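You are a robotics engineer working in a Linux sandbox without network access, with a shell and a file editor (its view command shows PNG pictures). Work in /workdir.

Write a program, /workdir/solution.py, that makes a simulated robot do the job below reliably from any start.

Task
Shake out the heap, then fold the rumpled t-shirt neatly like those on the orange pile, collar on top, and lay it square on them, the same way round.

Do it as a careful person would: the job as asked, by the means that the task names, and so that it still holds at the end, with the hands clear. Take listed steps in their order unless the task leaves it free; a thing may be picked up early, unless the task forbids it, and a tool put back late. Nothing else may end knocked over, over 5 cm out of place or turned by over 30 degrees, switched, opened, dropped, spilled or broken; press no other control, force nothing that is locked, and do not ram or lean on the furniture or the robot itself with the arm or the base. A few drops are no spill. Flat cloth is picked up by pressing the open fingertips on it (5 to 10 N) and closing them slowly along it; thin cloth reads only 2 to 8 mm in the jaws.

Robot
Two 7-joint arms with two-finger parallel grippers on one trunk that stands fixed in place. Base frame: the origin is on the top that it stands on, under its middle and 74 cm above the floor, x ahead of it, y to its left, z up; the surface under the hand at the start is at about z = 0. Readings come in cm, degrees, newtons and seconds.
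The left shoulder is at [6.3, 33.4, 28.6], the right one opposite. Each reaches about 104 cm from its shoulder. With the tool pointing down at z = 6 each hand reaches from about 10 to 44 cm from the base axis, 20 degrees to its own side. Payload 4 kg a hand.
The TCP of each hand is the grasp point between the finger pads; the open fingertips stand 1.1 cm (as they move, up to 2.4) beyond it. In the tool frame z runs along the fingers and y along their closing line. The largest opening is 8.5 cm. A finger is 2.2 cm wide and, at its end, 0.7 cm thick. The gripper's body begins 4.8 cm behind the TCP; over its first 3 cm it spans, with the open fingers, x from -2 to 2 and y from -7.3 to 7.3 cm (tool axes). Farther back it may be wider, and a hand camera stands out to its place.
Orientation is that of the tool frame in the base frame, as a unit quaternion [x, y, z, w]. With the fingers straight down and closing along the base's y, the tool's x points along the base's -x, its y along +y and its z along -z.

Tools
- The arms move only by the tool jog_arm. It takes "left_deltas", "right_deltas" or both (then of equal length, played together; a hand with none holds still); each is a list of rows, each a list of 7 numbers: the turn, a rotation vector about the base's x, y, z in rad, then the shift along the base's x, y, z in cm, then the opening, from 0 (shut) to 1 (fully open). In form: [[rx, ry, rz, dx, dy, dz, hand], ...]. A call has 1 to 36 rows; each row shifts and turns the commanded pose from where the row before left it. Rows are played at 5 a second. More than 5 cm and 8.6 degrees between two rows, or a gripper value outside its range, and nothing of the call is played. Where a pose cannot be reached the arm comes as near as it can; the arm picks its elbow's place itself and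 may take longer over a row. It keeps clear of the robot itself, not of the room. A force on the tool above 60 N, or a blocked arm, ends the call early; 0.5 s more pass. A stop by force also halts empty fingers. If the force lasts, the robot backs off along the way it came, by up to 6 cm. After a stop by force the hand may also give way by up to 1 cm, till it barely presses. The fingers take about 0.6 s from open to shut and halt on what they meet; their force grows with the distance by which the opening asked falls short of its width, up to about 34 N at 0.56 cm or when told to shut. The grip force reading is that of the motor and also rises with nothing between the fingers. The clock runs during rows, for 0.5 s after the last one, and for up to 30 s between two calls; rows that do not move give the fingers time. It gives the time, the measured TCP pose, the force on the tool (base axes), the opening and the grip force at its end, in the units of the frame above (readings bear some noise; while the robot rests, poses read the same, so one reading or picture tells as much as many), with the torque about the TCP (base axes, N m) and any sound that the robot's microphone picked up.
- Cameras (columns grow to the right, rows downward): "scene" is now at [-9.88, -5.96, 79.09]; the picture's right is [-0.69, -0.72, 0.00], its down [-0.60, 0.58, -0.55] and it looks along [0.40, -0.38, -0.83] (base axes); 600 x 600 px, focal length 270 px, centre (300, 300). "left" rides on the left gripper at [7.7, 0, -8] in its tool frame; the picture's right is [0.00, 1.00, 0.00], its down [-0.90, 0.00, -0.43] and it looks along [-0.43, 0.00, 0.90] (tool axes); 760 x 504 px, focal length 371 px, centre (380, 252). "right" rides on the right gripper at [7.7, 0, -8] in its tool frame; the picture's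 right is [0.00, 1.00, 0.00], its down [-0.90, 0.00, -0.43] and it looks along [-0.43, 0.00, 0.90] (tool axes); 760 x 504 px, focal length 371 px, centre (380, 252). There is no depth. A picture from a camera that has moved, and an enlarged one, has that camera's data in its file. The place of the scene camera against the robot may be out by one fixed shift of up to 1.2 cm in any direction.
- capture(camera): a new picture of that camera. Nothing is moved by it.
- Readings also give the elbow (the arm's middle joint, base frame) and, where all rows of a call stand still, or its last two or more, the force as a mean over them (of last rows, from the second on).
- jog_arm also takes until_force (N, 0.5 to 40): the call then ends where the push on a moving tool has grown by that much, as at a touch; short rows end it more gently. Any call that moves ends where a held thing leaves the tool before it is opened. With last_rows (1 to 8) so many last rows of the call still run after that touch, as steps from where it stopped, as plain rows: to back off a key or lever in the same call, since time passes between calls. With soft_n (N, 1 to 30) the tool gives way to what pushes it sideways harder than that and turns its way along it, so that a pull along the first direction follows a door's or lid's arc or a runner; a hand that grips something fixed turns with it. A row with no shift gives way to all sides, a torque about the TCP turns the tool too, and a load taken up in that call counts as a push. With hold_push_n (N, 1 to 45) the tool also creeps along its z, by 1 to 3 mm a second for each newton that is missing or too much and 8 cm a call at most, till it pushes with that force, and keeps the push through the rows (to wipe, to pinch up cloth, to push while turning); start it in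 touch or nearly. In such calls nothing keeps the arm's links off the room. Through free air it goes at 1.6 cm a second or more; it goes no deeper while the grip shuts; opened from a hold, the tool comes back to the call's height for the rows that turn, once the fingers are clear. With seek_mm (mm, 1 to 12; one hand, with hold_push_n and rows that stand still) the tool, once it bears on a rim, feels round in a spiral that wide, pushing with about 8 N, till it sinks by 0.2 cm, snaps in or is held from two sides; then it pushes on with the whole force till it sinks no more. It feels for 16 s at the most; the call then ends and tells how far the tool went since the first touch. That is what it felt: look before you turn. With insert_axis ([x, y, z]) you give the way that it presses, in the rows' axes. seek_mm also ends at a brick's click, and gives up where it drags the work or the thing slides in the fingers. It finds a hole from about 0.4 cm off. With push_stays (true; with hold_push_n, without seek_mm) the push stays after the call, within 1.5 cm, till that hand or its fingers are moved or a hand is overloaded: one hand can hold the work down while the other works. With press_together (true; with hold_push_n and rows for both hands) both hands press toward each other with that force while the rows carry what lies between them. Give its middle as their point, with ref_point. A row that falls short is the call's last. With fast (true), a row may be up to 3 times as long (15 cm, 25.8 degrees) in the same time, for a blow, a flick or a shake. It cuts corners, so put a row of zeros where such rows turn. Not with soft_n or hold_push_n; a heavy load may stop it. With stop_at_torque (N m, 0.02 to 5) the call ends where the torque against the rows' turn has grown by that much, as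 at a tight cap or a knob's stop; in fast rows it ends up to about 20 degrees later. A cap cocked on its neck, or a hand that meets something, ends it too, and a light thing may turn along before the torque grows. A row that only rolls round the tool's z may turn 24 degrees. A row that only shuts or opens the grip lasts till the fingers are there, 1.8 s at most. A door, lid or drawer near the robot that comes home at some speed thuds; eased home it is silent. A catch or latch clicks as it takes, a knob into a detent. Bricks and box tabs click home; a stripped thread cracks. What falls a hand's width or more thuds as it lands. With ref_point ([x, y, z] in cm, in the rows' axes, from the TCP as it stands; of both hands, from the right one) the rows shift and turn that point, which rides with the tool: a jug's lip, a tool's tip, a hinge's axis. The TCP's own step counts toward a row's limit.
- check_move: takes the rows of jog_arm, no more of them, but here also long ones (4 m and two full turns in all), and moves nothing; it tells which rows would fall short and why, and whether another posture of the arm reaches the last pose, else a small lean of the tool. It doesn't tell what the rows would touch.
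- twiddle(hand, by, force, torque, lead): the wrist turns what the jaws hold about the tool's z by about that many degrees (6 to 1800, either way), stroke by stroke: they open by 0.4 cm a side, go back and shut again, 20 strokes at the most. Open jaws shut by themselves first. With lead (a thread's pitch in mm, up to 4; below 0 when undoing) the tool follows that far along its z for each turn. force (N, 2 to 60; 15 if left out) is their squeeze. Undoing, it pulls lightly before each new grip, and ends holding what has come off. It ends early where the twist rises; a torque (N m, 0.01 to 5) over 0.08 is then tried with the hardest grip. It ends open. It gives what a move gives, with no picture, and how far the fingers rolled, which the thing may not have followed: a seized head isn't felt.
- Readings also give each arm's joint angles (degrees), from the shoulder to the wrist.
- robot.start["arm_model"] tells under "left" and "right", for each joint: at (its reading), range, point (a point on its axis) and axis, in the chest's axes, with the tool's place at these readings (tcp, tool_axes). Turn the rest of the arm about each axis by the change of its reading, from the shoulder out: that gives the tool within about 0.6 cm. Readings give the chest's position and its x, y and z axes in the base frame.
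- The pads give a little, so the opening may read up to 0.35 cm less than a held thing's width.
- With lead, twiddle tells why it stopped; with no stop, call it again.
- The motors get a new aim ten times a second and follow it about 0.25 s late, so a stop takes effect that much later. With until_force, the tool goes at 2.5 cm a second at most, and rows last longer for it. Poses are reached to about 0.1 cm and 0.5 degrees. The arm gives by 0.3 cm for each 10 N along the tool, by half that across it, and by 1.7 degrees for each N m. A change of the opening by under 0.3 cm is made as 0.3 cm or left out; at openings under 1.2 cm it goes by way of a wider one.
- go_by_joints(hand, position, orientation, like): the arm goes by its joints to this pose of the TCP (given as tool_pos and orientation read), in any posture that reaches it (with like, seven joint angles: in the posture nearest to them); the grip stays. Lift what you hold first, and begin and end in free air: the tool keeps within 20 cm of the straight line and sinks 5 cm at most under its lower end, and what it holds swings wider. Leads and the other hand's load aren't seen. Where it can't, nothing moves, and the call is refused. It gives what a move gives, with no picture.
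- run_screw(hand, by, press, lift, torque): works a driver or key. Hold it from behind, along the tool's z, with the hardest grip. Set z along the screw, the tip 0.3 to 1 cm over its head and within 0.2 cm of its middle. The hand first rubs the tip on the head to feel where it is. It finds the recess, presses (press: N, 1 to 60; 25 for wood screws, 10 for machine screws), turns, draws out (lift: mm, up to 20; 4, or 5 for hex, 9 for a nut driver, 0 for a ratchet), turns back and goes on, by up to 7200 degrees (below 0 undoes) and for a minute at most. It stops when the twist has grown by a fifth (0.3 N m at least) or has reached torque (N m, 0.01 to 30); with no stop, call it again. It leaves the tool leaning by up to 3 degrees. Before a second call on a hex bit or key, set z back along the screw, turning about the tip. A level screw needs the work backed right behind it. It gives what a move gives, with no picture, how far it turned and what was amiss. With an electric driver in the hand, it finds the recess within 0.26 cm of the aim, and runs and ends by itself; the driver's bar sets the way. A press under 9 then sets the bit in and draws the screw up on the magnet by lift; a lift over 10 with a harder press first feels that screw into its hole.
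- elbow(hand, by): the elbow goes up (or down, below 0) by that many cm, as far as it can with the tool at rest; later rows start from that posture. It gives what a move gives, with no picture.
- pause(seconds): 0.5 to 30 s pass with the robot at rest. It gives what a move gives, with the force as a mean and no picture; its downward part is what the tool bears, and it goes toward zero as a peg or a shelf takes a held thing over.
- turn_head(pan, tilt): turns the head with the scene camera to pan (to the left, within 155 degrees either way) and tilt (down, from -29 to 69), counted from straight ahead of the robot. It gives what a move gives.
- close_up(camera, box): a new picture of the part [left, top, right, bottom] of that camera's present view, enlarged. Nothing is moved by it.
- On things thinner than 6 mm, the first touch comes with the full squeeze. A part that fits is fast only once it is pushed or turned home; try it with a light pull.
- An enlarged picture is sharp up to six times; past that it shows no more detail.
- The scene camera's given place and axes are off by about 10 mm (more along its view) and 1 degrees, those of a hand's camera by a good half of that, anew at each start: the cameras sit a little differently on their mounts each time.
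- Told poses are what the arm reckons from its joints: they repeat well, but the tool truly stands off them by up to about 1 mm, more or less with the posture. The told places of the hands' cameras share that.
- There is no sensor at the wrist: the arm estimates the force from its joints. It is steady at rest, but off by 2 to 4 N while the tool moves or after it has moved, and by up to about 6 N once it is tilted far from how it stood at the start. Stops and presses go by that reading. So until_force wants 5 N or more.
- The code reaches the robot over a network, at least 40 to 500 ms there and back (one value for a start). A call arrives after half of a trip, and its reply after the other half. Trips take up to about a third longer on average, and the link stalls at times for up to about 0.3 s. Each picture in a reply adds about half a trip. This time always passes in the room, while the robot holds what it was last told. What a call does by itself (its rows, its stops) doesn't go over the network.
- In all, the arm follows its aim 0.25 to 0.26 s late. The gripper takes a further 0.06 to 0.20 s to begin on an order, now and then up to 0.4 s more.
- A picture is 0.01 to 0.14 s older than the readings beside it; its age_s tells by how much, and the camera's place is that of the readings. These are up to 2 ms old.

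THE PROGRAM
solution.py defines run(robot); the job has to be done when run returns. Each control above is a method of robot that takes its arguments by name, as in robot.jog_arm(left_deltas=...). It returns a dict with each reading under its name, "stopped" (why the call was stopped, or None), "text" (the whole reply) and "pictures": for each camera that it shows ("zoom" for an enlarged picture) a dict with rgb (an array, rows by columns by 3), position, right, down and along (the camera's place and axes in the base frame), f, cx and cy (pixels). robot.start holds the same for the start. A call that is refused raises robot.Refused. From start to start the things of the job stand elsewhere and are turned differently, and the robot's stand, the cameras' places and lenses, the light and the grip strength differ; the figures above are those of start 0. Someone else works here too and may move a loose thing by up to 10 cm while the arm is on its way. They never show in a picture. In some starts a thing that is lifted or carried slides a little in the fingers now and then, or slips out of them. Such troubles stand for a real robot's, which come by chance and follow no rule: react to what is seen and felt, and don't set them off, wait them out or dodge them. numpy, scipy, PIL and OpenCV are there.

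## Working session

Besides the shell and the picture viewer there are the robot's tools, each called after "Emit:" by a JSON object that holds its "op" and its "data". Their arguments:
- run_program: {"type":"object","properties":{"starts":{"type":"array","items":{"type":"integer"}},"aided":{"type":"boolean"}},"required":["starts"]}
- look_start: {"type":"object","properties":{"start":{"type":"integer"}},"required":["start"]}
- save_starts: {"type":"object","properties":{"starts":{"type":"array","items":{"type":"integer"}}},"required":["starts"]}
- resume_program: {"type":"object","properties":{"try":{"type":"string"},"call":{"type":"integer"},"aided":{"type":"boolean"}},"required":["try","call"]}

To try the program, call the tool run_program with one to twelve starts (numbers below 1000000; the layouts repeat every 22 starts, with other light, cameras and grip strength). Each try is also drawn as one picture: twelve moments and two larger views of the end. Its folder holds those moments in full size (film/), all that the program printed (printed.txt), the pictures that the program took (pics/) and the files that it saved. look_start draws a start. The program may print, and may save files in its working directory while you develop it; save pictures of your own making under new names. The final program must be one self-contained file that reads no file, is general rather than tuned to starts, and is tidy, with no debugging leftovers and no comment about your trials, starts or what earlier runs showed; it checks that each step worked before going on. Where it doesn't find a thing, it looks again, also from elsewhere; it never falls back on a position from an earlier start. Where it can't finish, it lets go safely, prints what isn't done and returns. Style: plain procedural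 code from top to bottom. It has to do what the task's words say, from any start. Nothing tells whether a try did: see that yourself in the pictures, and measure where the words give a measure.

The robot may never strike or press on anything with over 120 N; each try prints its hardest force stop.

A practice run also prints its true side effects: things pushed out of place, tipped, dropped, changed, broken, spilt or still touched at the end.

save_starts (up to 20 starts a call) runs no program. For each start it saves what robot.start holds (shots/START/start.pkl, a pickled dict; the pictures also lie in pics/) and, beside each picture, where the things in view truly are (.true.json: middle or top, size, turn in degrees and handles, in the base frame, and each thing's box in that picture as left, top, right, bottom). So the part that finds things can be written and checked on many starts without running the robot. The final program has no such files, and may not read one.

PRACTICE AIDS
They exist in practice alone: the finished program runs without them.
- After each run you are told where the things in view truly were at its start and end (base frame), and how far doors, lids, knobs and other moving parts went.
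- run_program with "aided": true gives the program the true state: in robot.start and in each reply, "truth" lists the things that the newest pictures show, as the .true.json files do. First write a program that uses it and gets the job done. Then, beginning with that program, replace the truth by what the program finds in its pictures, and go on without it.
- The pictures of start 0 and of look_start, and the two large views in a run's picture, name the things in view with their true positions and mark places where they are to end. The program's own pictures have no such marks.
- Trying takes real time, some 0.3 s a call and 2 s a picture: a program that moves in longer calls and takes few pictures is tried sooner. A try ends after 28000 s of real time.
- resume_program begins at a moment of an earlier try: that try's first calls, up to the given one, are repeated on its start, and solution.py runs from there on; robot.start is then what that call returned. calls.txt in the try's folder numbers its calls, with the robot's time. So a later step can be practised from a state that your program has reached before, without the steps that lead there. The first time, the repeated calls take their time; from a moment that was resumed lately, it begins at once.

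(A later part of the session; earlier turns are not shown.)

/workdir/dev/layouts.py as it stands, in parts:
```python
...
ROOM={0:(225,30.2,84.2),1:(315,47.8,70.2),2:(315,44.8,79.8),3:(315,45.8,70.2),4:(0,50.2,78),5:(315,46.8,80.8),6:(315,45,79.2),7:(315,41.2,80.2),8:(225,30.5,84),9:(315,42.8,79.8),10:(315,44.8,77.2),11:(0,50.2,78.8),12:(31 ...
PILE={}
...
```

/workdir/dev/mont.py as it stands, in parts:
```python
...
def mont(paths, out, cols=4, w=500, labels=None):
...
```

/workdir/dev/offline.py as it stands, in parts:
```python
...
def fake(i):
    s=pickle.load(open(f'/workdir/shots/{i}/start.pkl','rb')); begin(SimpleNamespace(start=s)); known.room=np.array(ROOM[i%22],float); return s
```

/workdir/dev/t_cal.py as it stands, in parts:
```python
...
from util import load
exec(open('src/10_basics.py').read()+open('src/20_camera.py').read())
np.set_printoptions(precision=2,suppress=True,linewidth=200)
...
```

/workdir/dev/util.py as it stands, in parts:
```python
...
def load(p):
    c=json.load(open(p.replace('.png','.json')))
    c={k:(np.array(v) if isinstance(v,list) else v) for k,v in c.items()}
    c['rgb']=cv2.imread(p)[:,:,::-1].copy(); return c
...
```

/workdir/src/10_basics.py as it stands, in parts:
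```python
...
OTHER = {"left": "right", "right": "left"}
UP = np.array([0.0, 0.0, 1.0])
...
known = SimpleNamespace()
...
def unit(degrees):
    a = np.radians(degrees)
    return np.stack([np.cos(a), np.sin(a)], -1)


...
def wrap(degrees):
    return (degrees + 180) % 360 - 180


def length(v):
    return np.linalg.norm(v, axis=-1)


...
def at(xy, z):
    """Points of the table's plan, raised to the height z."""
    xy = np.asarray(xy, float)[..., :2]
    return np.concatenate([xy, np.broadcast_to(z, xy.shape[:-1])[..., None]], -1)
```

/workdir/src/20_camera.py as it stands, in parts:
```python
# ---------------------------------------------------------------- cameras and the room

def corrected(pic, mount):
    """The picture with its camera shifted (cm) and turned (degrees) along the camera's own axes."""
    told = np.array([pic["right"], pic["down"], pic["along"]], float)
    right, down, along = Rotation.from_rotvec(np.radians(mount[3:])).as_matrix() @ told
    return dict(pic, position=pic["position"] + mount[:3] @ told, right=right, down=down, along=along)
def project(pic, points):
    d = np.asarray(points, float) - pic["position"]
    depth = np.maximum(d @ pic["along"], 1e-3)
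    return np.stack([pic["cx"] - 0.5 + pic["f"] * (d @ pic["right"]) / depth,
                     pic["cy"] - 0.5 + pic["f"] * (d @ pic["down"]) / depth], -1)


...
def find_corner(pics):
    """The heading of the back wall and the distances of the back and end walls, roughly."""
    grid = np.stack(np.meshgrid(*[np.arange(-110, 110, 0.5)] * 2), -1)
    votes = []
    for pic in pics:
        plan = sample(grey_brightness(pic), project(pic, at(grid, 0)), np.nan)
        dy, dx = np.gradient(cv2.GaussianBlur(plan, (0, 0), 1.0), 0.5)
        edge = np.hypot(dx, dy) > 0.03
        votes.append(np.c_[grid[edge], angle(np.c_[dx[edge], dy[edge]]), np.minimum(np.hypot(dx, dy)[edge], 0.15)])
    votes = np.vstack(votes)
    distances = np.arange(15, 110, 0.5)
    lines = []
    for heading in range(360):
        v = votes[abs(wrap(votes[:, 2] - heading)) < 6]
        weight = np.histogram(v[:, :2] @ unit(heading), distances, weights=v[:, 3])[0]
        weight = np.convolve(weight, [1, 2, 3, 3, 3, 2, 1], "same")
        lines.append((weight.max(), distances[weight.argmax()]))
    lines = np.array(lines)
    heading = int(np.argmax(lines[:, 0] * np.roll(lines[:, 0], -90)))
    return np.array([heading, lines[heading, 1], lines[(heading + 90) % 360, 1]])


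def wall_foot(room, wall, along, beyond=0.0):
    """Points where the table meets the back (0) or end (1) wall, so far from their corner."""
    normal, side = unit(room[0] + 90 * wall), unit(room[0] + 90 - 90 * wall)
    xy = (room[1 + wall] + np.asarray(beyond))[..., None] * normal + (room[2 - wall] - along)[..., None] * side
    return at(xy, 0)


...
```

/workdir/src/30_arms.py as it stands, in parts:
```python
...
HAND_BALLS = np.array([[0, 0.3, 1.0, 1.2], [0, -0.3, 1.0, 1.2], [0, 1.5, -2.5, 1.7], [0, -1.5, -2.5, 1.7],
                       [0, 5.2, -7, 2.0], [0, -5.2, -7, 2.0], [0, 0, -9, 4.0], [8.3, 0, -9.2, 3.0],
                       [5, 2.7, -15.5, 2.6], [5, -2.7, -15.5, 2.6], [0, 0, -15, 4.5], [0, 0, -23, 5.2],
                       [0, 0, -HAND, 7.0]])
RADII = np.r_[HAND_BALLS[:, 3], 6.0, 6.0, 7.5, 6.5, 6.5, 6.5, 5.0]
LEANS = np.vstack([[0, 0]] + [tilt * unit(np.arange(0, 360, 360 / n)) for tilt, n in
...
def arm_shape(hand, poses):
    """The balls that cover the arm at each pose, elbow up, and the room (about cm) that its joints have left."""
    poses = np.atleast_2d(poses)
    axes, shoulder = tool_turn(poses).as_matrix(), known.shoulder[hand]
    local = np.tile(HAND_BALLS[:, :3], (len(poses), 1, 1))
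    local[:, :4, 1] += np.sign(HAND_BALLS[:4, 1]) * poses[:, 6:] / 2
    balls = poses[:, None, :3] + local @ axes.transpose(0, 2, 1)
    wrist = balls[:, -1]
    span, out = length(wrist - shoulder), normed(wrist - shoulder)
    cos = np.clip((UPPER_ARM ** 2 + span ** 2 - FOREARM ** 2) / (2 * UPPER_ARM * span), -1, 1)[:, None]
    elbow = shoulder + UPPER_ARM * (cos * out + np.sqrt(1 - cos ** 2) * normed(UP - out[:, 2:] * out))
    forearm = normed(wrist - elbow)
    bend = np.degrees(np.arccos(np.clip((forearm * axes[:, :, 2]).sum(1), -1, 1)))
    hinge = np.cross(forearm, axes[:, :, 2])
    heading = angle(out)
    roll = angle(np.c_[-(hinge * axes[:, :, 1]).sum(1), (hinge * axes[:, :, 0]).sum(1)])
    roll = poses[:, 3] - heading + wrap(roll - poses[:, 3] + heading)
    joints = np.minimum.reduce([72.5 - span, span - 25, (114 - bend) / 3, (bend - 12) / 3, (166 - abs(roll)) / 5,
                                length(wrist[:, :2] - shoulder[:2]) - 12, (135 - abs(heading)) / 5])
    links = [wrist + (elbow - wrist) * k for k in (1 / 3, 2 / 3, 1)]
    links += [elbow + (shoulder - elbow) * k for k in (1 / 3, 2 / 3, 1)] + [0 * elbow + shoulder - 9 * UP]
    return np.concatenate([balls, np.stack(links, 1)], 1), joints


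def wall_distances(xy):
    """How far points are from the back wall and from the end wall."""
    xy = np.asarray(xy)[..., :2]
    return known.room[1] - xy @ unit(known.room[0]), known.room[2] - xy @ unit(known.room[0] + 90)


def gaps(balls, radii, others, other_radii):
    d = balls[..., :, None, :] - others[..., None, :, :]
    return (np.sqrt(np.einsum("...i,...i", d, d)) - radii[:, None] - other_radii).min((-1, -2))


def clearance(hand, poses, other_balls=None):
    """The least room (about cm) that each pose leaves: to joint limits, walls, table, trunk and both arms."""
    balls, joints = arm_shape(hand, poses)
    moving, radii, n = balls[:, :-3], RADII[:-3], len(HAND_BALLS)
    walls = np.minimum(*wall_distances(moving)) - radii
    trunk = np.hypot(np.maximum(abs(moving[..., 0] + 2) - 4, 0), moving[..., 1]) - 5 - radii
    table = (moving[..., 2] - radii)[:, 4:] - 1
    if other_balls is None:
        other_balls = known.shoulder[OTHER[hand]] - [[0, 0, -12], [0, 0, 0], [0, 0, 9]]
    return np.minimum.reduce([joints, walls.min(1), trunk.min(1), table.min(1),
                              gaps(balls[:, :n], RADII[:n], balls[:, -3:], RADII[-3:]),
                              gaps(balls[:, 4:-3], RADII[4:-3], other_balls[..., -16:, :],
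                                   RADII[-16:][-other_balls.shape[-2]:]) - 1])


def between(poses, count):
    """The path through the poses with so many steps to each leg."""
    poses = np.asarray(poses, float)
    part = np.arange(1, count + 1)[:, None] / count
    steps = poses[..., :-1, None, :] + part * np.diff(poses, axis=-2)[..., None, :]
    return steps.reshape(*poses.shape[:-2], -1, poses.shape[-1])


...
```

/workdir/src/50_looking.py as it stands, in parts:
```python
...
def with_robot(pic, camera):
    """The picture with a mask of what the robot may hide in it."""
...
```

```bash
cd /workdir; cat src/50_looking.py dev/devtools.py dev/e1.py dev/mk.sh dev/offline.py dev/layouts.py dev/mont.py
```

```text
# ---------------------------------------------------------------- looking

PIXEL = 0.25  # cm, in plan views
CAMERA_PLACE = np.array([7.7, 0.0, -8.0])
CAMERA_SIGHT = np.array([-0.2, 0.0, 0.98])  # the middle of what the fingers leave free of a hand camera's view


def with_robot(pic, camera):
    """The picture with a mask of what the robot may hide in it."""
    trunk = np.c_[np.linspace(0, -5, 12), np.zeros(12), np.linspace(2, 60, 12), np.full(12, 5.5)]
    balls = [trunk]
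    for hand in HANDS:
        shape = np.c_[arm_shape(hand, known.pose[hand])[0][0], RADII]
        own = len(HAND_BALLS) if hand == camera else 0
        joints = [shape[len(HAND_BALLS) - 2], shape[len(HAND_BALLS) - 1], [*known.reading[hand + "_elbow"], 7.5],
                  shape[-2], shape[-1]]
        balls += [shape[own:len(HAND_BALLS)], between(joints[2:] if own else joints, 8)]
    balls = np.vstack(balls)
    depth = (balls[:, :3] - pic["position"]) @ pic["along"]
    balls, depth = balls[depth > balls[:, 3] + 2], depth[depth > balls[:, 3] + 2]
    rim = normed(np.cross(balls[:, None, :3] - pic["position"], at(unit(np.arange(0, 360, 20)), 0) @ [
        pic["right"], pic["down"], pic["along"]]))
    mask = np.zeros(pic["rgb"].shape[:2], np.uint8)
    for outline in project(pic, balls[:, None, :3] + (balls[:, None, 3:] + 0.4) * rim):
        cv2.fillConvexPoly(mask, np.clip(outline, -8000, 8000).astype(np.int32), 1)
    if camera != "scene":
        half = known.pose[camera][6] / 2
        to_camera = np.array([[0, 1, 0], [-0.903, 0, -0.43], [-0.43, 0, 0.903]]) * 1.0
        for side in (1, -1):
            finger = [[x, side * y, z] for x in (-1.6, 1.6) for y, z in
                      ((half - 0.5, 3), (half + 1.5, 3), (half + 3.5, -2), (8, -5), (0, -5), (half - 0.5, -3.5))]
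            seen = (finger - CAMERA_PLACE) @ to_camera.T
            outline = [pic["cx"], pic["cy"]] + pic["f"] * seen[:, :2] / seen[:, 2:]
            cv2.fillConvexPoly(mask, cv2.convexHull(outline.astype(np.int32)), 1)
    return dict(pic, robot=(mask > 0) & (redness(pic["rgb"]) < 0.3))


def take_picture(camera, points=None):
    """A new picture; of the scene camera, the part that holds the points can be had enlarged."""
    if points is None:
        pic = known.robot.capture(camera=camera)["pictures"][camera]
    else:
        pixels = project(known.scene, points)
        middle, size = (pixels.min(0) + pixels.max(0)) / 2, min(np.ptp(pixels, axis=0).max() / 2 + 4, 299)
        middle = np.clip(middle, size, 600 - size)
        box = [int(v) for v in (*(middle - size), *(middle + size))]
        pic = known.robot.close_up(camera=camera, box=box)["pictures"]["zoom"]
    return with_robot(corrected(pic, known.mount[camera]), camera)


def plan_view(pic, middle, size, z):
    """The picture as seen from straight above at the height z: its colours, their places, what is cloth or seen."""
    steps = np.arange(-size / 2, size / 2, PIXEL)
    xy = np.stack(np.meshgrid(steps, steps), -1) + np.asarray(middle)[:2]
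    pixels = project(pic, at(xy, z))
    rgb = sample(pic["rgb"], pixels)
    seen = sample((~pic["robot"]).astype(np.uint8), pixels) > 0
    cloth = seen & (sample(redness(pic["rgb"]), pixels) > 0.33)
    return SimpleNamespace(rgb=rgb, xy=xy, seen=seen, cloth=cloth, pic=pic, z=z)


def disc(radius):
    size = 2 * int(round(radius / PIXEL)) + 1
    return cv2.getStructuringElement(cv2.MORPH_ELLIPSE, (size, size))


def blobs(mask, least=15):
    """The mask's patches of at least so many square cm, holes filled, the largest first."""
    mask = cv2.morphologyEx(mask.astype(np.uint8), cv2.MORPH_CLOSE, disc(0.5))
    outlines = sorted(cv2.findContours(mask, cv2.RETR_EXTERNAL, cv2.CHAIN_APPROX_NONE)[0], key=cv2.contourArea)
    return [cv2.drawContours(np.zeros_like(mask), [o], 0, 1, -1) > 0
            for o in outlines[::-1] if cv2.contourArea(o) * PIXEL ** 2 >= least]


def viewing_pose(hand, target, distance, not_yaws=(), slant=0.06, beside=None):
    """A pose from which the hand's camera sees the target; slant is the cost of a degree off straight down."""
    heading = angle(target[:2] - known.shoulder[hand][:2])
    poses = np.array([[0, 0, 0, heading + roll, *lean, FULL_OPENING] for roll in range(-150, 151, 20)
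                      for lean in LEANS[length(LEANS) < 60]])
    axes = tool_turn(poses).as_matrix()
    sight = axes @ CAMERA_SIGHT
    poses[:, :3] = target - distance * sight - axes @ CAMERA_PLACE
    other = arm_shape(OTHER[hand], known.pose[OTHER[hand]] if beside is None else beside)[0]
    cost = (strain(clearance(hand, poses, other) - 1) + slant * np.degrees(np.arccos(-sight[:, 2]))
            + 0.1 * duration(np.stack([0 * poses + known.pose[hand], poses], 1)))
    for yaw in not_yaws:
        cost += 0.2 * np.maximum(70 - abs(wrap(poses[:, 3] - yaw)), 0)
    return poses[cost.argmin()]


def aim_head(target):
    d = np.asarray(target) - known.scene["position"]
    known.reading = known.robot.turn_head(pan=float(angle(d)),
                                          tilt=float(min(angle([length(d[:2]), -d[2]]), 65)))
    known.scene = take_picture("scene")


def survey():
    """Find the walls and set the cameras right against each other. Gives the pictures that were taken."""
    shots = [(camera, with_robot(pic, camera)) for camera, pic in known.robot.start["pictures"].items()]
    known.scene = dict(shots)["scene"]
    known.room = find_corner([pic for _, pic in shots])
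    yaws = {h: [known.pose[h][3]] for h in HANDS}
    for along in (20, 35):
        goals = {}
        for hand in HANDS:
            side = wall_distances(known.shoulder[hand])[1] > wall_distances(known.shoulder[OTHER[hand]])[1]
            target = wall_foot(known.room, 0, along + 30.0 * side, -16.0)
            goals[hand] = viewing_pose(hand, target, 45, yaws[hand], 0.02, goals.get(OTHER[hand]))
            yaws[hand].append(goals[hand][3])
        travel(goals)
        shots += [(hand, take_picture(hand)) for hand in HANDS]
        aim_head(at((wall_foot(known.room, 0, 0.0)[:2] * (0.7 if along == 20 else 0.25) + [10, 0]), 0))
        shots.append(("scene", known.scene))
    known.room, known.mount = calibrate(shots, known.room)
    known.scene = corrected(known.scene, known.mount["scene"])
    return [(camera, corrected(pic, known.mount[camera])) for camera, pic in shots]


# practice-only wrapper: logs calls and the true state
import time as _time, pickle as _pickle, os as _os, traceback as _tb
np.set_printoptions(precision=1,suppress=True,linewidth=220)
DEV=SimpleNamespace(f=open('log.txt','a'),t0=_time.time(),n=0,shirt=None,truth=None,k=0)
def log(*a): print(*a,file=DEV.f,flush=True)
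def _note(r):
    if r.get('truth'):
        DEV.truth=r['truth']
        for t in r['truth']:
            if 'club' in t['name']: DEV.shirt=t
def own(i): return np.array(DEV.shirt['own_corners'][i])
def save_state():
    d={k:v for k,v in vars(known).items() if k not in('robot',)}
    _pickle.dump(d,open(f'state_{DEV.n}.pkl','wb')); log('## state saved at call',DEV.n)
def load_state(robot,path):
    vars(known).update(_pickle.load(open(path,'rb'))); known.robot=robot; DEV.n=int(path.split('_')[-1][:-4])
def keep(name,img):
    DEV.k+=1; cv2.imwrite(f'dbg_{DEV.n:03d}_{name}.png',np.ascontiguousarray(img[...,::-1]) if img.ndim==3 else img)
class Logged:
    def __init__(s,r): s.r=r; s.start=r.start; s.Refused=r.Refused; _note(r.start)
    def __getattr__(s,name):
        def f(**k):
            t=_time.time(); r=getattr(s.r,name)(**k); _note(r); DEV.n+=1
            if 'left_tool_pos' in r:
                extra=[l[:230] for l in r['text'].split('\n') if not l.startswith(('left_','right_','chest','head','time','left joints','right joints','stop'))]
                rows=len(k.get('left_deltas',k.get('right_deltas',[])))
                o=' '.join(f"{h[0].upper()}{np.array(r[h+'_tool_pos'])} y{known.pose[h][3]:.0f} l{known.pose[h][4]:.0f},{known.pose[h][5]:.0f} w{r[h+'_width']} F{np.array(r[h+'_force'])}" for h in HANDS if h+'_deltas' in k or not rows)
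                log(f"[{DEV.n} {name}{rows} t={r['time']} wall={_time.time()-t:.0f}/{_time.time()-DEV.t0:.0f}]",o,r['stopped'] or '',extra or '')
                for h in HANDS:
                    e=length(arm_shape(h,known.pose[h])[0][0][-5]-r[h+'_elbow'])
                    if e>10 and h+'_deltas' in k: log('      ELBOW',h,'off by',round(e),r[h+'_joint angles'])
                if DEV.shirt and DEV.shirt!=getattr(DEV,'last',None): DEV.last=t=DEV.shirt; log('      own',t['own_corners'],'neck',t['neck'],'open',t['lies_open'],'top',t['top_z'])
            else: log(f'[{DEV.n} {name} {k if name!="check_move" else r["text"]}]')
            return r
        return f
def run(robot):
    begin(Logged(robot))
    shots=survey(); log('room',known.room,known.mount)
    _pickle.dump((shots,known.room,known.mount),open('shots.pkl','wb'))
#!/bin/bash
# practice build: sources + logging + an experiment
cd /workdir; cat $(ls src/*.py | grep -v 99_) dev/devtools.py $1 > solution.py; python3 -m py_compile solution.py && echo built; date
import sys,glob,time,pickle; sys.path.insert(0,'/workdir/dev')
from layouts import ROOM,PILE
exec(''.join(open(f).read() for f in sorted(glob.glob('/workdir/src/*.py'))))
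np.set_printoptions(precision=1,suppress=True,linewidth=200)
def fake(i):
    s=pickle.load(open(f'/workdir/shots/{i}/start.pkl','rb')); begin(SimpleNamespace(start=s)); known.room=np.array(ROOM[i%22],float); return s
import json,numpy as np,pickle,sys
sys.path.insert(0,'/workdir/dev')
ROOM={0:(225,30.2,84.2),1:(315,47.8,70.2),2:(315,44.8,79.8),3:(315,45.8,70.2),4:(0,50.2,78),5:(315,46.8,80.8),6:(315,45,79.2),7:(315,41.2,80.2),8:(225,30.5,84),9:(315,42.8,79.8),10:(315,44.8,77.2),11:(0,50.2,78.8),12:(315,45.8,70.2),13:(315,44.8,79.8),14:(225,30.2,84.2),15:(315,44.2,78.8),16:(315,44.8,79.8),17:(315,45.2,75.2),18:(225,30,84.2),19:(315,45.2,79.8),20:(315,45,80.2),21:(315,45.2,79.2)}
PILE={}
for i in range(22):
    for c in('scene','left','right'):
        for t in json.load(open(f'/workdir/shots/{i}/pics/000_{c}.true.json'))['things']:
            if 'folded' in t['name'] and t['centre'][2]>2: PILE[i]=(*t['centre'][:2],t['yaw']+90)
PILE.setdefault(4,(0,60,-12)); PILE.setdefault(11,(-1,63,0))
import sys, numpy as np, cv2
def mont(paths, out, cols=4, w=500, labels=None):
    ims=[]
    for i,p in enumerate(paths):
        im=cv2.imread(p) if isinstance(p,str) else p
        h=int(im.shape[0]*w/im.shape[1]); im=cv2.resize(im,(w,h),interpolation=cv2.INTER_AREA)
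        lab=labels[i] if labels else (p.split('/')[-1] if isinstance(p,str) else str(i))
        cv2.putText(im,str(lab),(4,16),0,0.55,(0,255,255),1,cv2.LINE_AA); ims.append(im)
    H=max(i.shape[0] for i in ims)
    ims=[np.pad(i,((0,H-i.shape[0]),(0,0),(0,0))) for i in ims]
    while len(ims)%cols: ims.append(np.zeros_like(ims[0]))
    cv2.imwrite(out,np.vstack([np.hstack(ims[i:i+cols]) for i in range(0,len(ims),cols)]))
if __name__=='__main__':
    mont(sys.argv[4:],sys.argv[1],int(sys.argv[2]),int(sys.argv[3]))
```

View /workdir/start0/pics/000_scene.png

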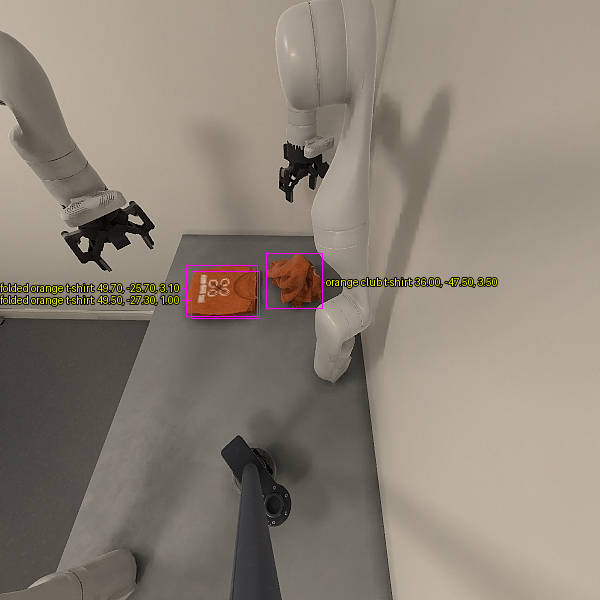

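```bash
cd /workdir; cat dev/lib0.py dev/lib1.py | head -150; ls runs/006_start1 runs/006_start1/film view; cat shots/1/pics/000_scene.true.json
```

```text
import numpy as np, time, os, sys, json
from scipy.spatial.transform import Rotation as Rot
np.set_printoptions(precision=1,suppress=True,linewidth=200)
class S: pass
st=S()
def init(robot):
    st.robot=robot; st.r=robot.start; st.t0=time.time()
    st.grip={h:(1.0 if st.r.get(h+'_width',8)>8 else 0.0 if st.r[h+'_width']<2 else st.r[h+'_width']/8.5) for h in('left','right')}
    st.truth=st.r.get('truth'); print('begin',time.strftime('%H:%M:%S'))
def shirt():
    for t in st.truth or []:
        if 'club' in t['name']: st.shirt=t
    return getattr(st,'shirt',None)
def pos(h): return np.array(st.r[h+'_tool_pos'])
def rot(h): return Rot.from_quat(st.r[h+'_orientation'])
def down(yaw=0,tilt=0,tdir=0):
    # yaw about z; then the fingers lean by tilt towards heading tdir
    a=np.radians(tdir); ax=np.array([np.sin(a),-np.cos(a),0])
    return Rot.from_rotvec(ax*np.radians(tilt))*Rot.from_euler('z',yaw,degrees=True)*Rot.from_quat([0,1,0,0])
def call(name,**k):
    t=time.time(); r=getattr(st.robot,name)(**k)
    if r.get('truth'): st.truth=r['truth']
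    if 'left_tool_pos' in r:
        st.r=r; s=shirt()
        extra=[l for l in r['text'].split('\n') if not l.startswith(('left_','right_','chest','head','time','left joints','right joints'))]
        print(f"[{name} t={r['time']} wall={time.time()-t:.0f}/{time.time()-st.t0:.0f}] L{pos('left')} w{r['left_width']} F{r['left_force']} R{pos('right')} w{r['right_width']} F{r['right_force']}",r['stopped'],extra)
        if s: print('      own',s['own_corners'],'neck',s['neck'],'open',s['lies_open'],'top',s['top_z'],flush=True)
    else: print(f'[{name} {k} wall={time.time()-t:.0f}]',flush=True)
    return r
def go(*segs,step=4.8,**k):
    """each seg: dict(left=(p,R,g), right=(p,R,g), n=rows); None keeps"""
    cur={h:[pos(h),rot(h),st.grip[h]] for h in('left','right')}
    rows={'left':[],'right':[]}; used=set(); amax=(25 if k.get('fast') else 8.4)
    for s in segs:
        n=s.get('n',1); d={}
        for h in rows:
            p,R,g=(list(s.get(h,()))+[None]*3)[:3]
            if h in s: used.add(h)
            p=cur[h][0] if p is None else np.array(p,float); R=cur[h][1] if R is None else R; g=cur[h][2] if g is None else g
            d[h]=(p-cur[h][0],(R*cur[h][1].inv()).as_rotvec(),cur[h][2],g); cur[h]=[p,R,g]
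            n=max(n,int(np.ceil(np.linalg.norm(d[h][0])/s.get('step',step))),int(np.ceil(np.degrees(np.linalg.norm(d[h][1]))/amax)))
        for h in rows:
            for i in range(n):
                g=d[h][2]+(d[h][3]-d[h][2])*(i+1)/n if s.get('ramp') else d[h][3]
                rows[h].append([*(d[h][1]/n),*(d[h][0]/n),float(np.clip(g,0,1))])
    for h in used: st.grip[h]=cur[h][2]
    for i in range(0,len(rows['left']),36):
        r=call('jog_arm',**{h+'_deltas':rows[h][i:i+36] for h in used},**k)
        if r['stopped']: break
    return r
def cap(c): return call('capture',camera=c)['pictures'][c]
def zoom(c,box): return call('close_up',camera=c,box=[int(b) for b in box])['pictures']['zoom']
def head(p,t): return call('turn_head',pan=p,tilt=t)
import numpy as np, time, os, sys, json, cv2, pickle
from scipy.spatial.transform import Rotation as Rot
np.set_printoptions(precision=1,suppress=True,linewidth=200)
H=('left','right')
class S: pass
st=S()
SH={'left':np.array([6.,33.,28.6]),'right':np.array([6.,-33.,28.6])}
def log(*a): print(*a,file=st.log,flush=True)
def init(robot):
    st.robot=robot; st.r=robot.start; st.t0=time.time(); st.log=open('log.txt','a'); st.n=0
    st.truth=None; st.shirt=None; note(st.r)
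    if 'left_tool_pos' not in st.r: call('pause',seconds=0.5)
    st.grip={h:(0.0 if st.r[h+'_width']<1.6 else min(1,st.r[h+'_width']/8.5)) for h in H}
def note(r):
    if r.get('truth'):
        st.truth=r['truth']
        for t in st.truth:
            if 'club' in t['name']: st.shirt=t
def pos(h): return np.array(st.r[h+'_tool_pos'])
def rot(h): return Rot.from_quat(st.r[h+'_orientation'])
def unit(a): return np.array([np.cos(np.radians(a)),np.sin(np.radians(a))])
def ang(v): return np.degrees(np.arctan2(v[1],v[0]))
def wrap(a): return (a+180)%360-180
def heading(h,p): return ang(np.asarray(p)[:2]-SH[h][:2])
def R_of(q):
    return Rot.from_rotvec(np.radians([q[5],-q[4],0]))*Rot.from_euler('z',q[3],degrees=True)*Rot.from_quat([1,0,0,0])
def state(h):
    R=rot(h); z=R.apply([0,0,1]); t=np.degrees(np.arccos(np.clip(-z[2],-1,1))); l=z[:2]/max(np.hypot(*z[:2]),1e-9)*t
    x=(Rot.from_rotvec(np.radians([l[1],-l[0],0])).inv()*R).apply([1,0,0]); p=pos(h)
    hd=heading(h,p-31*z); j7=st.r[h+'_joint angles'][6]*(-1 if h=='left' else 1)
    return np.array([*p,hd+j7+wrap(ang(x)-hd-j7),*l,st.grip[h]])
def Q(h,p,tilt=0,spin=0,g=None,yaw=None,lean=None):
    hd=heading(h,p); l=unit(hd if lean is None else lean)*tilt
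    return np.array([*p,hd+(spin if yaw is None else wrap(yaw-hd)),*l,st.grip[h] if g is None else g],float)
def call(name,**k):
    t=time.time(); r=getattr(st.robot,name)(**k); note(r); st.n+=1
    if 'left_tool_pos' in r:
        st.r=r; s=st.shirt
        extra=[l for l in r['text'].split('\n') if not l.startswith(('left_','right_','chest','head','time','left joints','right joints'))]
        log(f"[{st.n} {name} t={r['time']} wall={time.time()-t:.0f}/{time.time()-st.t0:.0f}] L{pos('left')} w{r['left_width']} F{r['left_force']} R{pos('right')} w{r['right_width']} F{r['right_force']}",r['stopped'] or '',extra or '')
        if s: log('      own',s['own_corners'],'neck',s['neck'],'open',s['lies_open'],'top',s['top_z'])
    else: log(f'[{st.n} {name} {k if name!="check_move" else r["text"]}]')
    return r
def rows_for(segs,fast=False):
    cur={h:state(h) for h in H}; rows={h:[] for h in H}; used=set()
    for s in segs:
        n=s.get('n',1); tgt={}
        for h in H:
            q=s.get(h)
            if q is None: q=cur[h]
            else:
                used.add(h)
                if np.ndim(q)==0: q=np.r_[cur[h][:6],q]
                elif len(q)==3: q=np.r_[q,cur[h][3:]]
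            tgt[h]=q=np.array(q,float); d=q-cur[h]
            n=max(n,int(np.ceil(np.linalg.norm(d[:3])/s.get('step',14 if fast else 4.8))),int(np.ceil(np.linalg.norm(d[3:6])/(24 if fast else 8.0))))
        for h in H:
            a=cur[h]
            for i in range(n):
                b=cur[h]+(tgt[h]-cur[h])*(i+1)/n
                rows[h].append([*(R_of(b)*R_of(a).inv()).as_rotvec(),*(b[:3]-a[:3]),float(np.clip(b[6] if s.get('ramp') else tgt[h][6],0,1))]); a=b
            cur[h]=tgt[h]
    return {h:rows[h] for h in used},cur
def go(*segs,**k):
    rows,cur=rows_for(segs,k.get('fast'))
    for h in rows: st.grip[h]=cur[h][6]
    for i in range(0,len(next(iter(rows.values()))),36):
        r=call('jog_arm',**{h+'_deltas':rows[h][i:i+36] for h in rows},**k)
        if r['stopped']: break
    return r
def cap(c): return call('capture',camera=c)['pictures'][c]
def zoom(c,box): return call('close_up',camera=c,box=[int(b) for b in box])['pictures']['zoom']
def head(p,t): return call('turn_head',pan=p,tilt=t)
def own(i): return np.array(st.shirt['own_corners'][i])
def tip(w): return 1.1+min(1.3,np.sqrt(5.71**2-(w/2-0.49)**2)-4.3)
def proj(c,P):
    d=np.asarray(P,float)-c['position']; z=d@c['along']
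    return np.stack([c['cx']+c['f']*(d@c['right'])/z, c['cy']+c['f']*(d@c['down'])/z],-1)
def look(P,r):
    c=cap('scene'); uv=proj(c,P); k=r*c['f']/((np.array(P)-c['position'])@c['along'])
    return zoom('scene',np.clip([uv[0]-k,uv[1]-k,uv[0]+k,uv[1]+k],0,600))
runs/006_start1:
calls.txt
film
film.png
log.txt
pics
printed.txt
solution.py

runs/006_start1/film:
00_0s.png
01_9s.png
02_9s.png
03_19s.png
04_22s.png
05_28s.png
06_28s.png
07_33s.png
08_33s.png
09_36s.png
10_36s.png
11_36s.png

view:
a.png
b.png
{"time_s": 0.0, "things": [{"name": "orange club t-shirt", "centre": [52.2, 8.1, 3.5], "corners": [[49.2, 20.5, 0.4], [43.2, 2.8, 0.6], [55.1, -3.6, 0.7], [60.9, 11.5, 1.0]], "top_z": 12.8, "own_corners": [[46.7, 14.0, 0.2], [53.4, 10.0, 0.1], [46.4, -0.1, 0.1], [53.0, 17.5, 0.3]], "lies_open": 0.17, "neck": [55.1, -2.1, 0.2], "box": [242, 285, 313, 337]}, {"name": "folded orange t-shirt", "centre": [32.7, 38.8, 3.1], "size": [21.5, 24.4, 2.1], "yaw": -131.0, "tilt": 0, "foot_top_z": [2.1, 4.1], "box": [125, 324, 222, 410]}, {"name": "folded orange t-shirt", "centre": [34.1, 38.5, 1.0], "size": [21.5, 24.4, 2.1], "yaw": -133.0, "tilt": 0, "foot_top_z": [-0.2, 2.2], "box": [161, 326, 223, 409]}]}
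```

```bash
cd /workdir; python3 - <<'E'
import re
s=open('src/20_camera.py').read()
old=s[s.index('    distances = np.arange(15, 110, 0.5)'):s.index('def wall_foot')]
new='''    distances = np.arange(15, 110, 0.5)

    def strongest_line(votes, heading):
        v = votes[abs(wrap(votes[:, 2] - heading)) < 6]
        weight = np.histogram(v[:, :2] @ unit(heading), distances, weights=v[:, 3])[0]
        weight = np.convolve(weight, [1, 2, 3, 3, 3, 2, 1], "same")
        return weight.max(), distances[weight.argmax()]

    corners = []
    for heading in range(360):
        weight, back = strongest_line(votes, heading)
        on_table = abs(back - votes[:, :2] @ unit(heading) - TABLE_WIDTH / 2) < TABLE_WIDTH / 2 - 4
        end_weight, end = strongest_line(votes[on_table], heading + 90)
        corners.append((weight * end_weight, heading, back, end))
    return np.array(max(corners)[1:])


'''
s=s.replace(old,new)
s=s.replace('''# ---------------------------------------------------------------- cameras and the room

''','''# ---------------------------------------------------------------- cameras and the room

TABLE_WIDTH = 70.0


''')
open('src/20_camera.py','w').write(s)
s=open('src/50_looking.py').read()
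s=s.replace('''    trunk = np.c_[np.linspace(0, -5, 12), np.zeros(12), np.linspace(2, 60, 12), np.full(12, 5.5)]
    balls = [trunk]
''','''    balls = [between([[0, 0, 0, 6], [0, 0, 6, 6], [-2, 0, 20, 6.5], [-5, 0, 36, 3], [-6.5, 0, 70, 2]], 8)]
''')
s=s.replace('''                  shape[-2], shape[-1]]
''','''                  shape[-2], shape[-1] - [0, 0, 2, 0]]
''')
open('src/50_looking.py','w').write(s)
E
cat > dev/t_corner.py <<'E'
exec(open('/workdir/dev/offline.py').read())
from mont import mont
ims=[]
for i in range(24):
    s=fake(i); pics=[with_robot(p,c) for c,p in s['pictures'].items()]
    t=time.time(); r=find_corner(pics); print(i,r,ROOM[i%22],round(time.time()-t,1))
    if i in(0,1,4,13):
        p=with_robot(s['pictures']['scene'],'scene'); im=p['rgb'].copy(); im[p['robot']]=im[p['robot']]*0.6+np.array([0,80,0]); ims.append(im[...,::-1])
mont(ims,'view/a.png',4,350)
E
python3 dev/t_corner.py
```

```text
0 [225.   30.5  83.5] (225, 30.2, 84.2) 0.4
1 [315.   47.5  69.5] (315, 47.8, 70.2) 0.3
2 [315.  45.  77.] (315, 44.8, 79.8) 0.3
3 [315.   45.   70.5] (315, 45.8, 70.2) 0.4
4 [359.   50.5  77.5] (0, 50.2, 78) 0.3
5 [316.   46.5  80. ] (315, 46.8, 80.8) 0.4
6 [314.   45.5  78.5] (315, 45, 79.2) 0.4
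7 [315.  41.  80.] (315, 41.2, 80.2) 0.3
8 [226.   31.   83.5] (225, 30.5, 84) 0.3
9 [315.   42.5  80. ] (315, 42.8, 79.8) 0.3
10 [315.  45.  80.] (315, 44.8, 77.2) 0.3
11 [ 1. 50. 79.] (0, 50.2, 78.8) 0.3
12 [315.  45.  70.] (315, 45.8, 70.2) 0.3
13 [315.   44.5  80. ] (315, 44.8, 79.8) 0.3
14 [226.  30.  84.] (225, 30.2, 84.2) 0.3
15 [315.   44.   78.5] (315, 44.2, 78.8) 0.3
16 [315.   44.5  79.5] (315, 44.8, 79.8) 0.3
17 [315.  45.  75.] (315, 45.2, 75.2) 0.3
18 [224.   29.5  83.5] (225, 30, 84.2) 0.3
19 [315.   45.   79.5] (315, 45.2, 79.8) 0.3
20 [317.   47.5  80.5] (315, 45, 80.2) 0.3
21 [316.   45.5  78.5] (315, 45.2, 79.2) 0.2
22 [225.   30.5  85. ] (225, 30.2, 84.2) 0.3
23 [316.   46.   69.5] (315, 47.8, 70.2) 0.2
```

View /workdir/view/a.png

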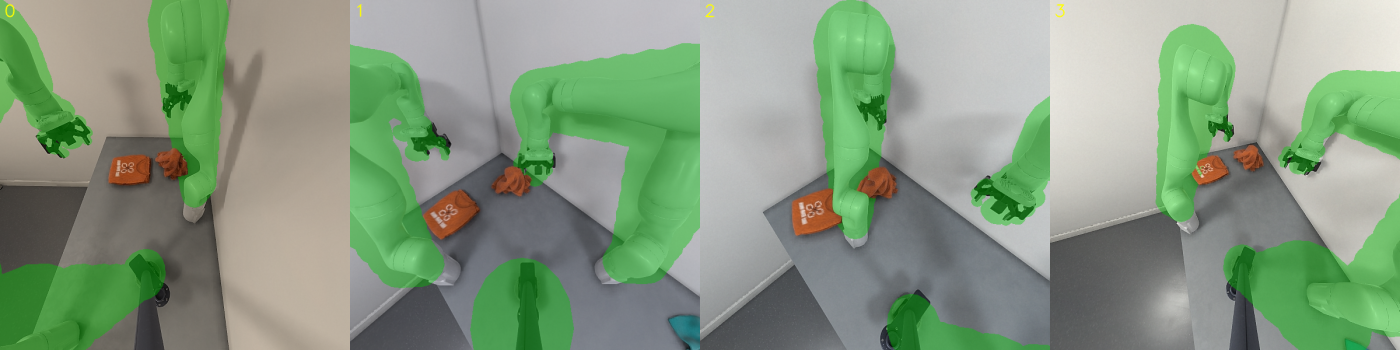

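```bash
cd /workdir; cat > dev/t_base.py <<'E'
exec(open('/workdir/dev/offline.py').read())
from mont import mont
ims=[]
for i,h in ((0,'right'),(1,'left'),(1,'right'),(4,'left'),(13,'left')):
    s=fake(i); p=s['pictures']['scene']; im=cv2.resize(p['rgb'],None,fx=3,fy=3,interpolation=cv2.INTER_CUBIC)
    for z in(0,8,16):
        for q in project(p,at(known.shoulder[h][:2]+4.6*unit(np.arange(0,360,15)),z)): cv2.circle(im,tuple(((q+0.5)*3).astype(int)),1,{0:(255,0,0),8:(0,255,0),16:(0,0,255)}[z],-1)
    c=(project(p,at(known.shoulder[h],12))*3).astype(int); im=np.pad(im,((200,200),(200,200),(0,0)))
    ims.append(im[c[1]+50:c[1]+350,c[0]+50:c[0]+350,::-1]); print(known.shoulder[h], s['arm_model'][h]['point'][:2])
mont(ims,'view/a.png',5,280)
E
python3 dev/t_base.py
```

```text
[  6.  -33.   28.6] [[6.0, -33.0, -12.83], [5.88, -33.52, 0.0]]
[ 6.  33.  28.6] [[6.0, 33.0, -12.83], [6.08, 33.53, 0.0]]
[  6.  -33.   28.6] [[6.0, -33.0, -12.83], [6.33, -33.43, 0.0]]
[ 6.  33.  28.6] [[6.0, 33.0, -12.83], [5.77, 33.48, 0.0]]
[ 6.  33.  28.6] [[6.0, 33.0, -12.83], [6.24, 33.48, 0.0]]
```

View /workdir/view/a.png

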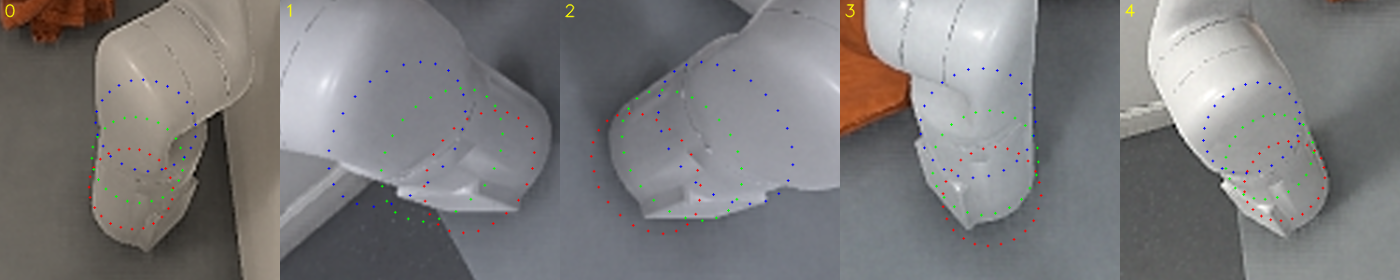

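```bash
cd /workdir; cat dev/t_fit.py; cat > dev/t_plan.py <<'E'
exec(open('/workdir/dev/offline.py').read())
from mont import mont
import json
ims=[];labs=[]
for i in range(22):
    s=fake(i); im=np.full((330,330,3),255,np.uint8)
    # u: from the end wall, v: from the back wall
    def P(xy):
        b,e=wall_distances(np.asarray(xy,float)); return np.stack([10+b*3.4,10+e*3.4],-1).astype(np.int32)
    cv2.rectangle(im,(10,10),(10+int(70*3.4),400),(200,200,200),-1)
    for c,r in(((0,0),5.5),((6,33),4.6),((6,-33),4.6)): cv2.circle(im,tuple(P(c)),int(r*3.4),(0,0,0),-1)
    x,y,a=PILE[i]; cv2.fillPoly(im,[P([np.array([x,y])+k*12.2*unit(a)+l*10.75*unit(a+90) for k,l in((1,1),(1,-1),(-1,-1),(-1,1))])],(0,120,255)); cv2.circle(im,tuple(P(np.array([x,y])+9*unit(a))),6,(0,0,120),2)
    for t in json.load(open(f'/workdir/shots/{i}/pics/000_scene.true.json'))['things']:
        if 'club' in t['name']: cv2.circle(im,tuple(P(t['centre'])),37,(0,0,255),1)
    ims.append(im[:,:270]); labs.append(i)
mont(ims,'view/a.png',8,190,labs)
E
python3 dev/t_plan.py
```

```text
from layouts import *
import cv2
from mont import mont
def unit(a): return np.array([np.cos(np.radians(a)),np.sin(np.radians(a))])
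half=np.array([[16.5,0],[16.5,29],[20,27],[25,37.5],[16,43.5],[7,46]]); T=np.vstack([half,half[::-1]*[-1,1]])-[0,23]
pts=np.vstack([np.linspace(T[i],T[(i+1)%len(T)],8) for i in range(len(T))]+[[[x,y] for x in (-11,-5.5,0,5.5,11) for y in (-17,-11,-5,1,7,13,18)]])
ims=[]
for i in range(22):
    a,db,de=ROOM[i]; px,py,pa=PILE[i]
    def clear(P):
        b=db-P@unit(a); e=de-P@unit(a+90); d=P-[px,py]
        w=np.stack([abs(d@unit(pa))-13,abs(d@unit(pa+90))-11.2],-1); pd=np.linalg.norm(np.maximum(w,0),axis=-1)+np.minimum(w.max(-1),0)
        return np.minimum.reduce([b-2,e-2,70-b,pd,np.linalg.norm(P,axis=-1)-6,118-e])
    G=np.stack(np.meshgrid(np.arange(0,60.),np.arange(-30,40.)),-1).reshape(-1,2); res=[]
    for ph in range(0,360,10):
        P=G[:,None]+pts[:,:1]*unit(ph-90)+pts[:,1:]*unit(ph); c=clear(P).min(1); k=c.argmax(); res.append((c[k],ph,*G[k]))
    res=np.array(res); print(i,' '.join('%2d'%min(9,r) if r>-0.5 else ' .' for r in res[:,0]),np.round(res[res[:,0].argmax()],1))
    im=np.zeros((330,330,3),'u1'); f=lambda P:np.int32(np.stack([165-2*P[...,1],220-2*P[...,0]],-1))
    X,Y=np.meshgrid((220-np.arange(330))/2,(165-np.arange(330))/2,indexing='ij'); im[clear(np.stack([X,Y],-1))>0]=120
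    for r,col in zip(res[np.argsort(-res[:,0])][:1],[(0,128,255)]): cv2.polylines(im,[f(r[2:]+T[:,:1]*unit(r[1]-90)+T[:,1:]*unit(r[1]))],1,col,2)
    for s in(33,-33): cv2.circle(im,tuple(f(np.array([6,s]))),9,(255,255,255),-1)
    ims.append(im)
print('  ',' '.join('%2d'%(p//10) for p in range(0,360,10)))
mont(ims,'view/a.png',8,220,list(range(22)))
```

View /workdir/view/a.png

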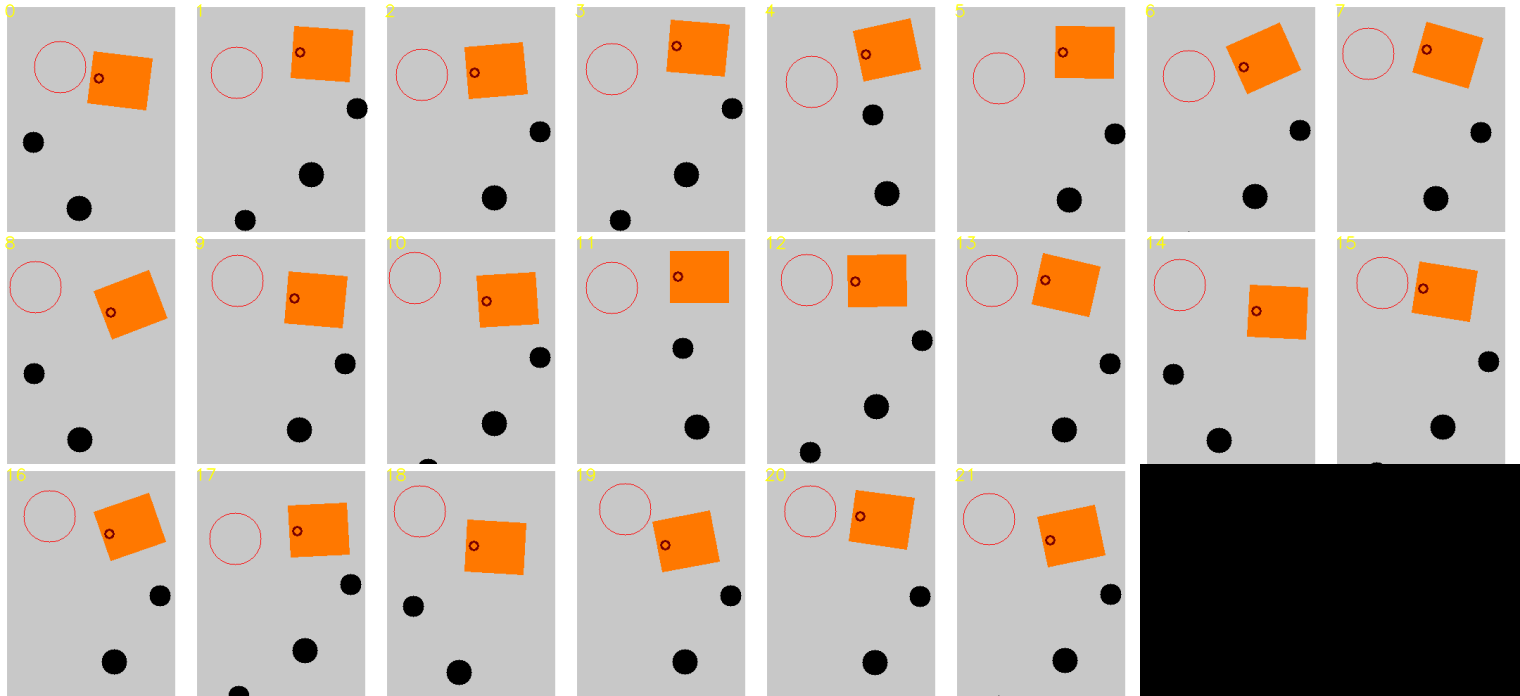

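```bash
cd /workdir; python3 - <<'E'
s=open('src/50_looking.py').read()
s=s.replace("between([[0, 0, 0, 6], [0, 0, 6, 6], [-2, 0, 20, 6.5], [-5, 0, 36, 3], [-6.5, 0, 70, 2]], 8)","between([[0, 0, 0, 6], [0, 0, 6, 6], [-1, 0, 26, 5.5], [-4, 0, 34, 3], [-11, 0, 56, 3]], 8)")
s=s.replace("shape[-2], shape[-1] - [0, 0, 2, 0]]","shape[-2], [*at(shape[-1], 3), 5.0]]")
open('src/50_looking.py','w').write(s)
s=open('src/30_arms.py').read()
s=s.replace("RADII = np.r_[HAND_BALLS[:, 3], 6.0, 6.0, 7.5, 6.5, 6.5, 6.5, 5.0]","RADII = np.r_[HAND_BALLS[:, 3], 6.0, 6.0, 7.5, 6.5, 6.5, 6.5, 5.0]")
s=s.replace("""    table = (moving[..., 2] - radii)[:, 4:] - 1
    if other_balls is None:
        other_balls = known.shoulder[OTHER[hand]] - [[0, 0, -12], [0, 0, 0], [0, 0, 9]]
    return np.minimum.reduce([joints, walls.min(1), trunk.min(1), table.min(1),
                              gaps(balls[:, :n], RADII[:n], balls[:, -3:], RADII[-3:]),
                              gaps(balls[:, 4:-3], RADII[4:-3], other_balls[..., -16:, :],
                                   RADII[-16:][-other_balls.shape[-2]:]) - 1])
""","""    table = (moving[..., 2] - radii)[:, 4:] - 1
    rooms = [joints, walls.min(1), trunk.min(1), table.min(1), gaps(balls[:, :n], RADII[:n], balls[:, -2:], RADII[-2:])]
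    for shoulder in known.shoulder.values():
        above = np.maximum(moving[:, :n, 2] - shoulder[2], 0)
        rooms.append((np.hypot(length(moving[:, :n, :2] - shoulder[:2]), above) - 5 - radii[:n]).min(1))
    if other_balls is not None:
        rooms.append(gaps(balls[:, 4:-1], RADII[4:-1], other_balls[..., 4:, :], RADII[4:]) - 1)
    return np.minimum.reduce(rooms)
""")
s=s.replace("RADII = np.r_[HAND_BALLS[:, 3], 6.0, 6.0, 7.5, 6.5, 6.5, 6.5, 5.0]","RADII = np.r_[HAND_BALLS[:, 3], 6.0, 6.0, 7.5, 6.5, 6.5, 6.5]")
s=s.replace(" for k in (1 / 3, 2 / 3, 1)] + [0 * elbow + shoulder - 9 * UP]"," for k in (1 / 3, 2 / 3, 1)]")
s=s.replace("moving, radii, n = balls[:, :-3], RADII[:-3], len(HAND_BALLS)","moving, radii, n = balls[:, :-2], RADII[:-2], len(HAND_BALLS)")
open('src/30_arms.py','w').write(s)
s=open('src/50_looking.py').read()
s=s.replace("shape[-2], [*at(shape[-1], 3), 5.0]]","shape[-1], [*at(shape[-1], 3), 5.0]]")
open('src/50_looking.py','w').write(s)
s=open('dev/devtools.py').read()
s=s.replace("[0][0][-5]-r[h+'_elbow']","[0][0][-4]-r[h+'_elbow']")
open('dev/devtools.py','w').write(s)
E
dev/mk.sh dev/e1.py
```

```text
built
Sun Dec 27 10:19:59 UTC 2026
```

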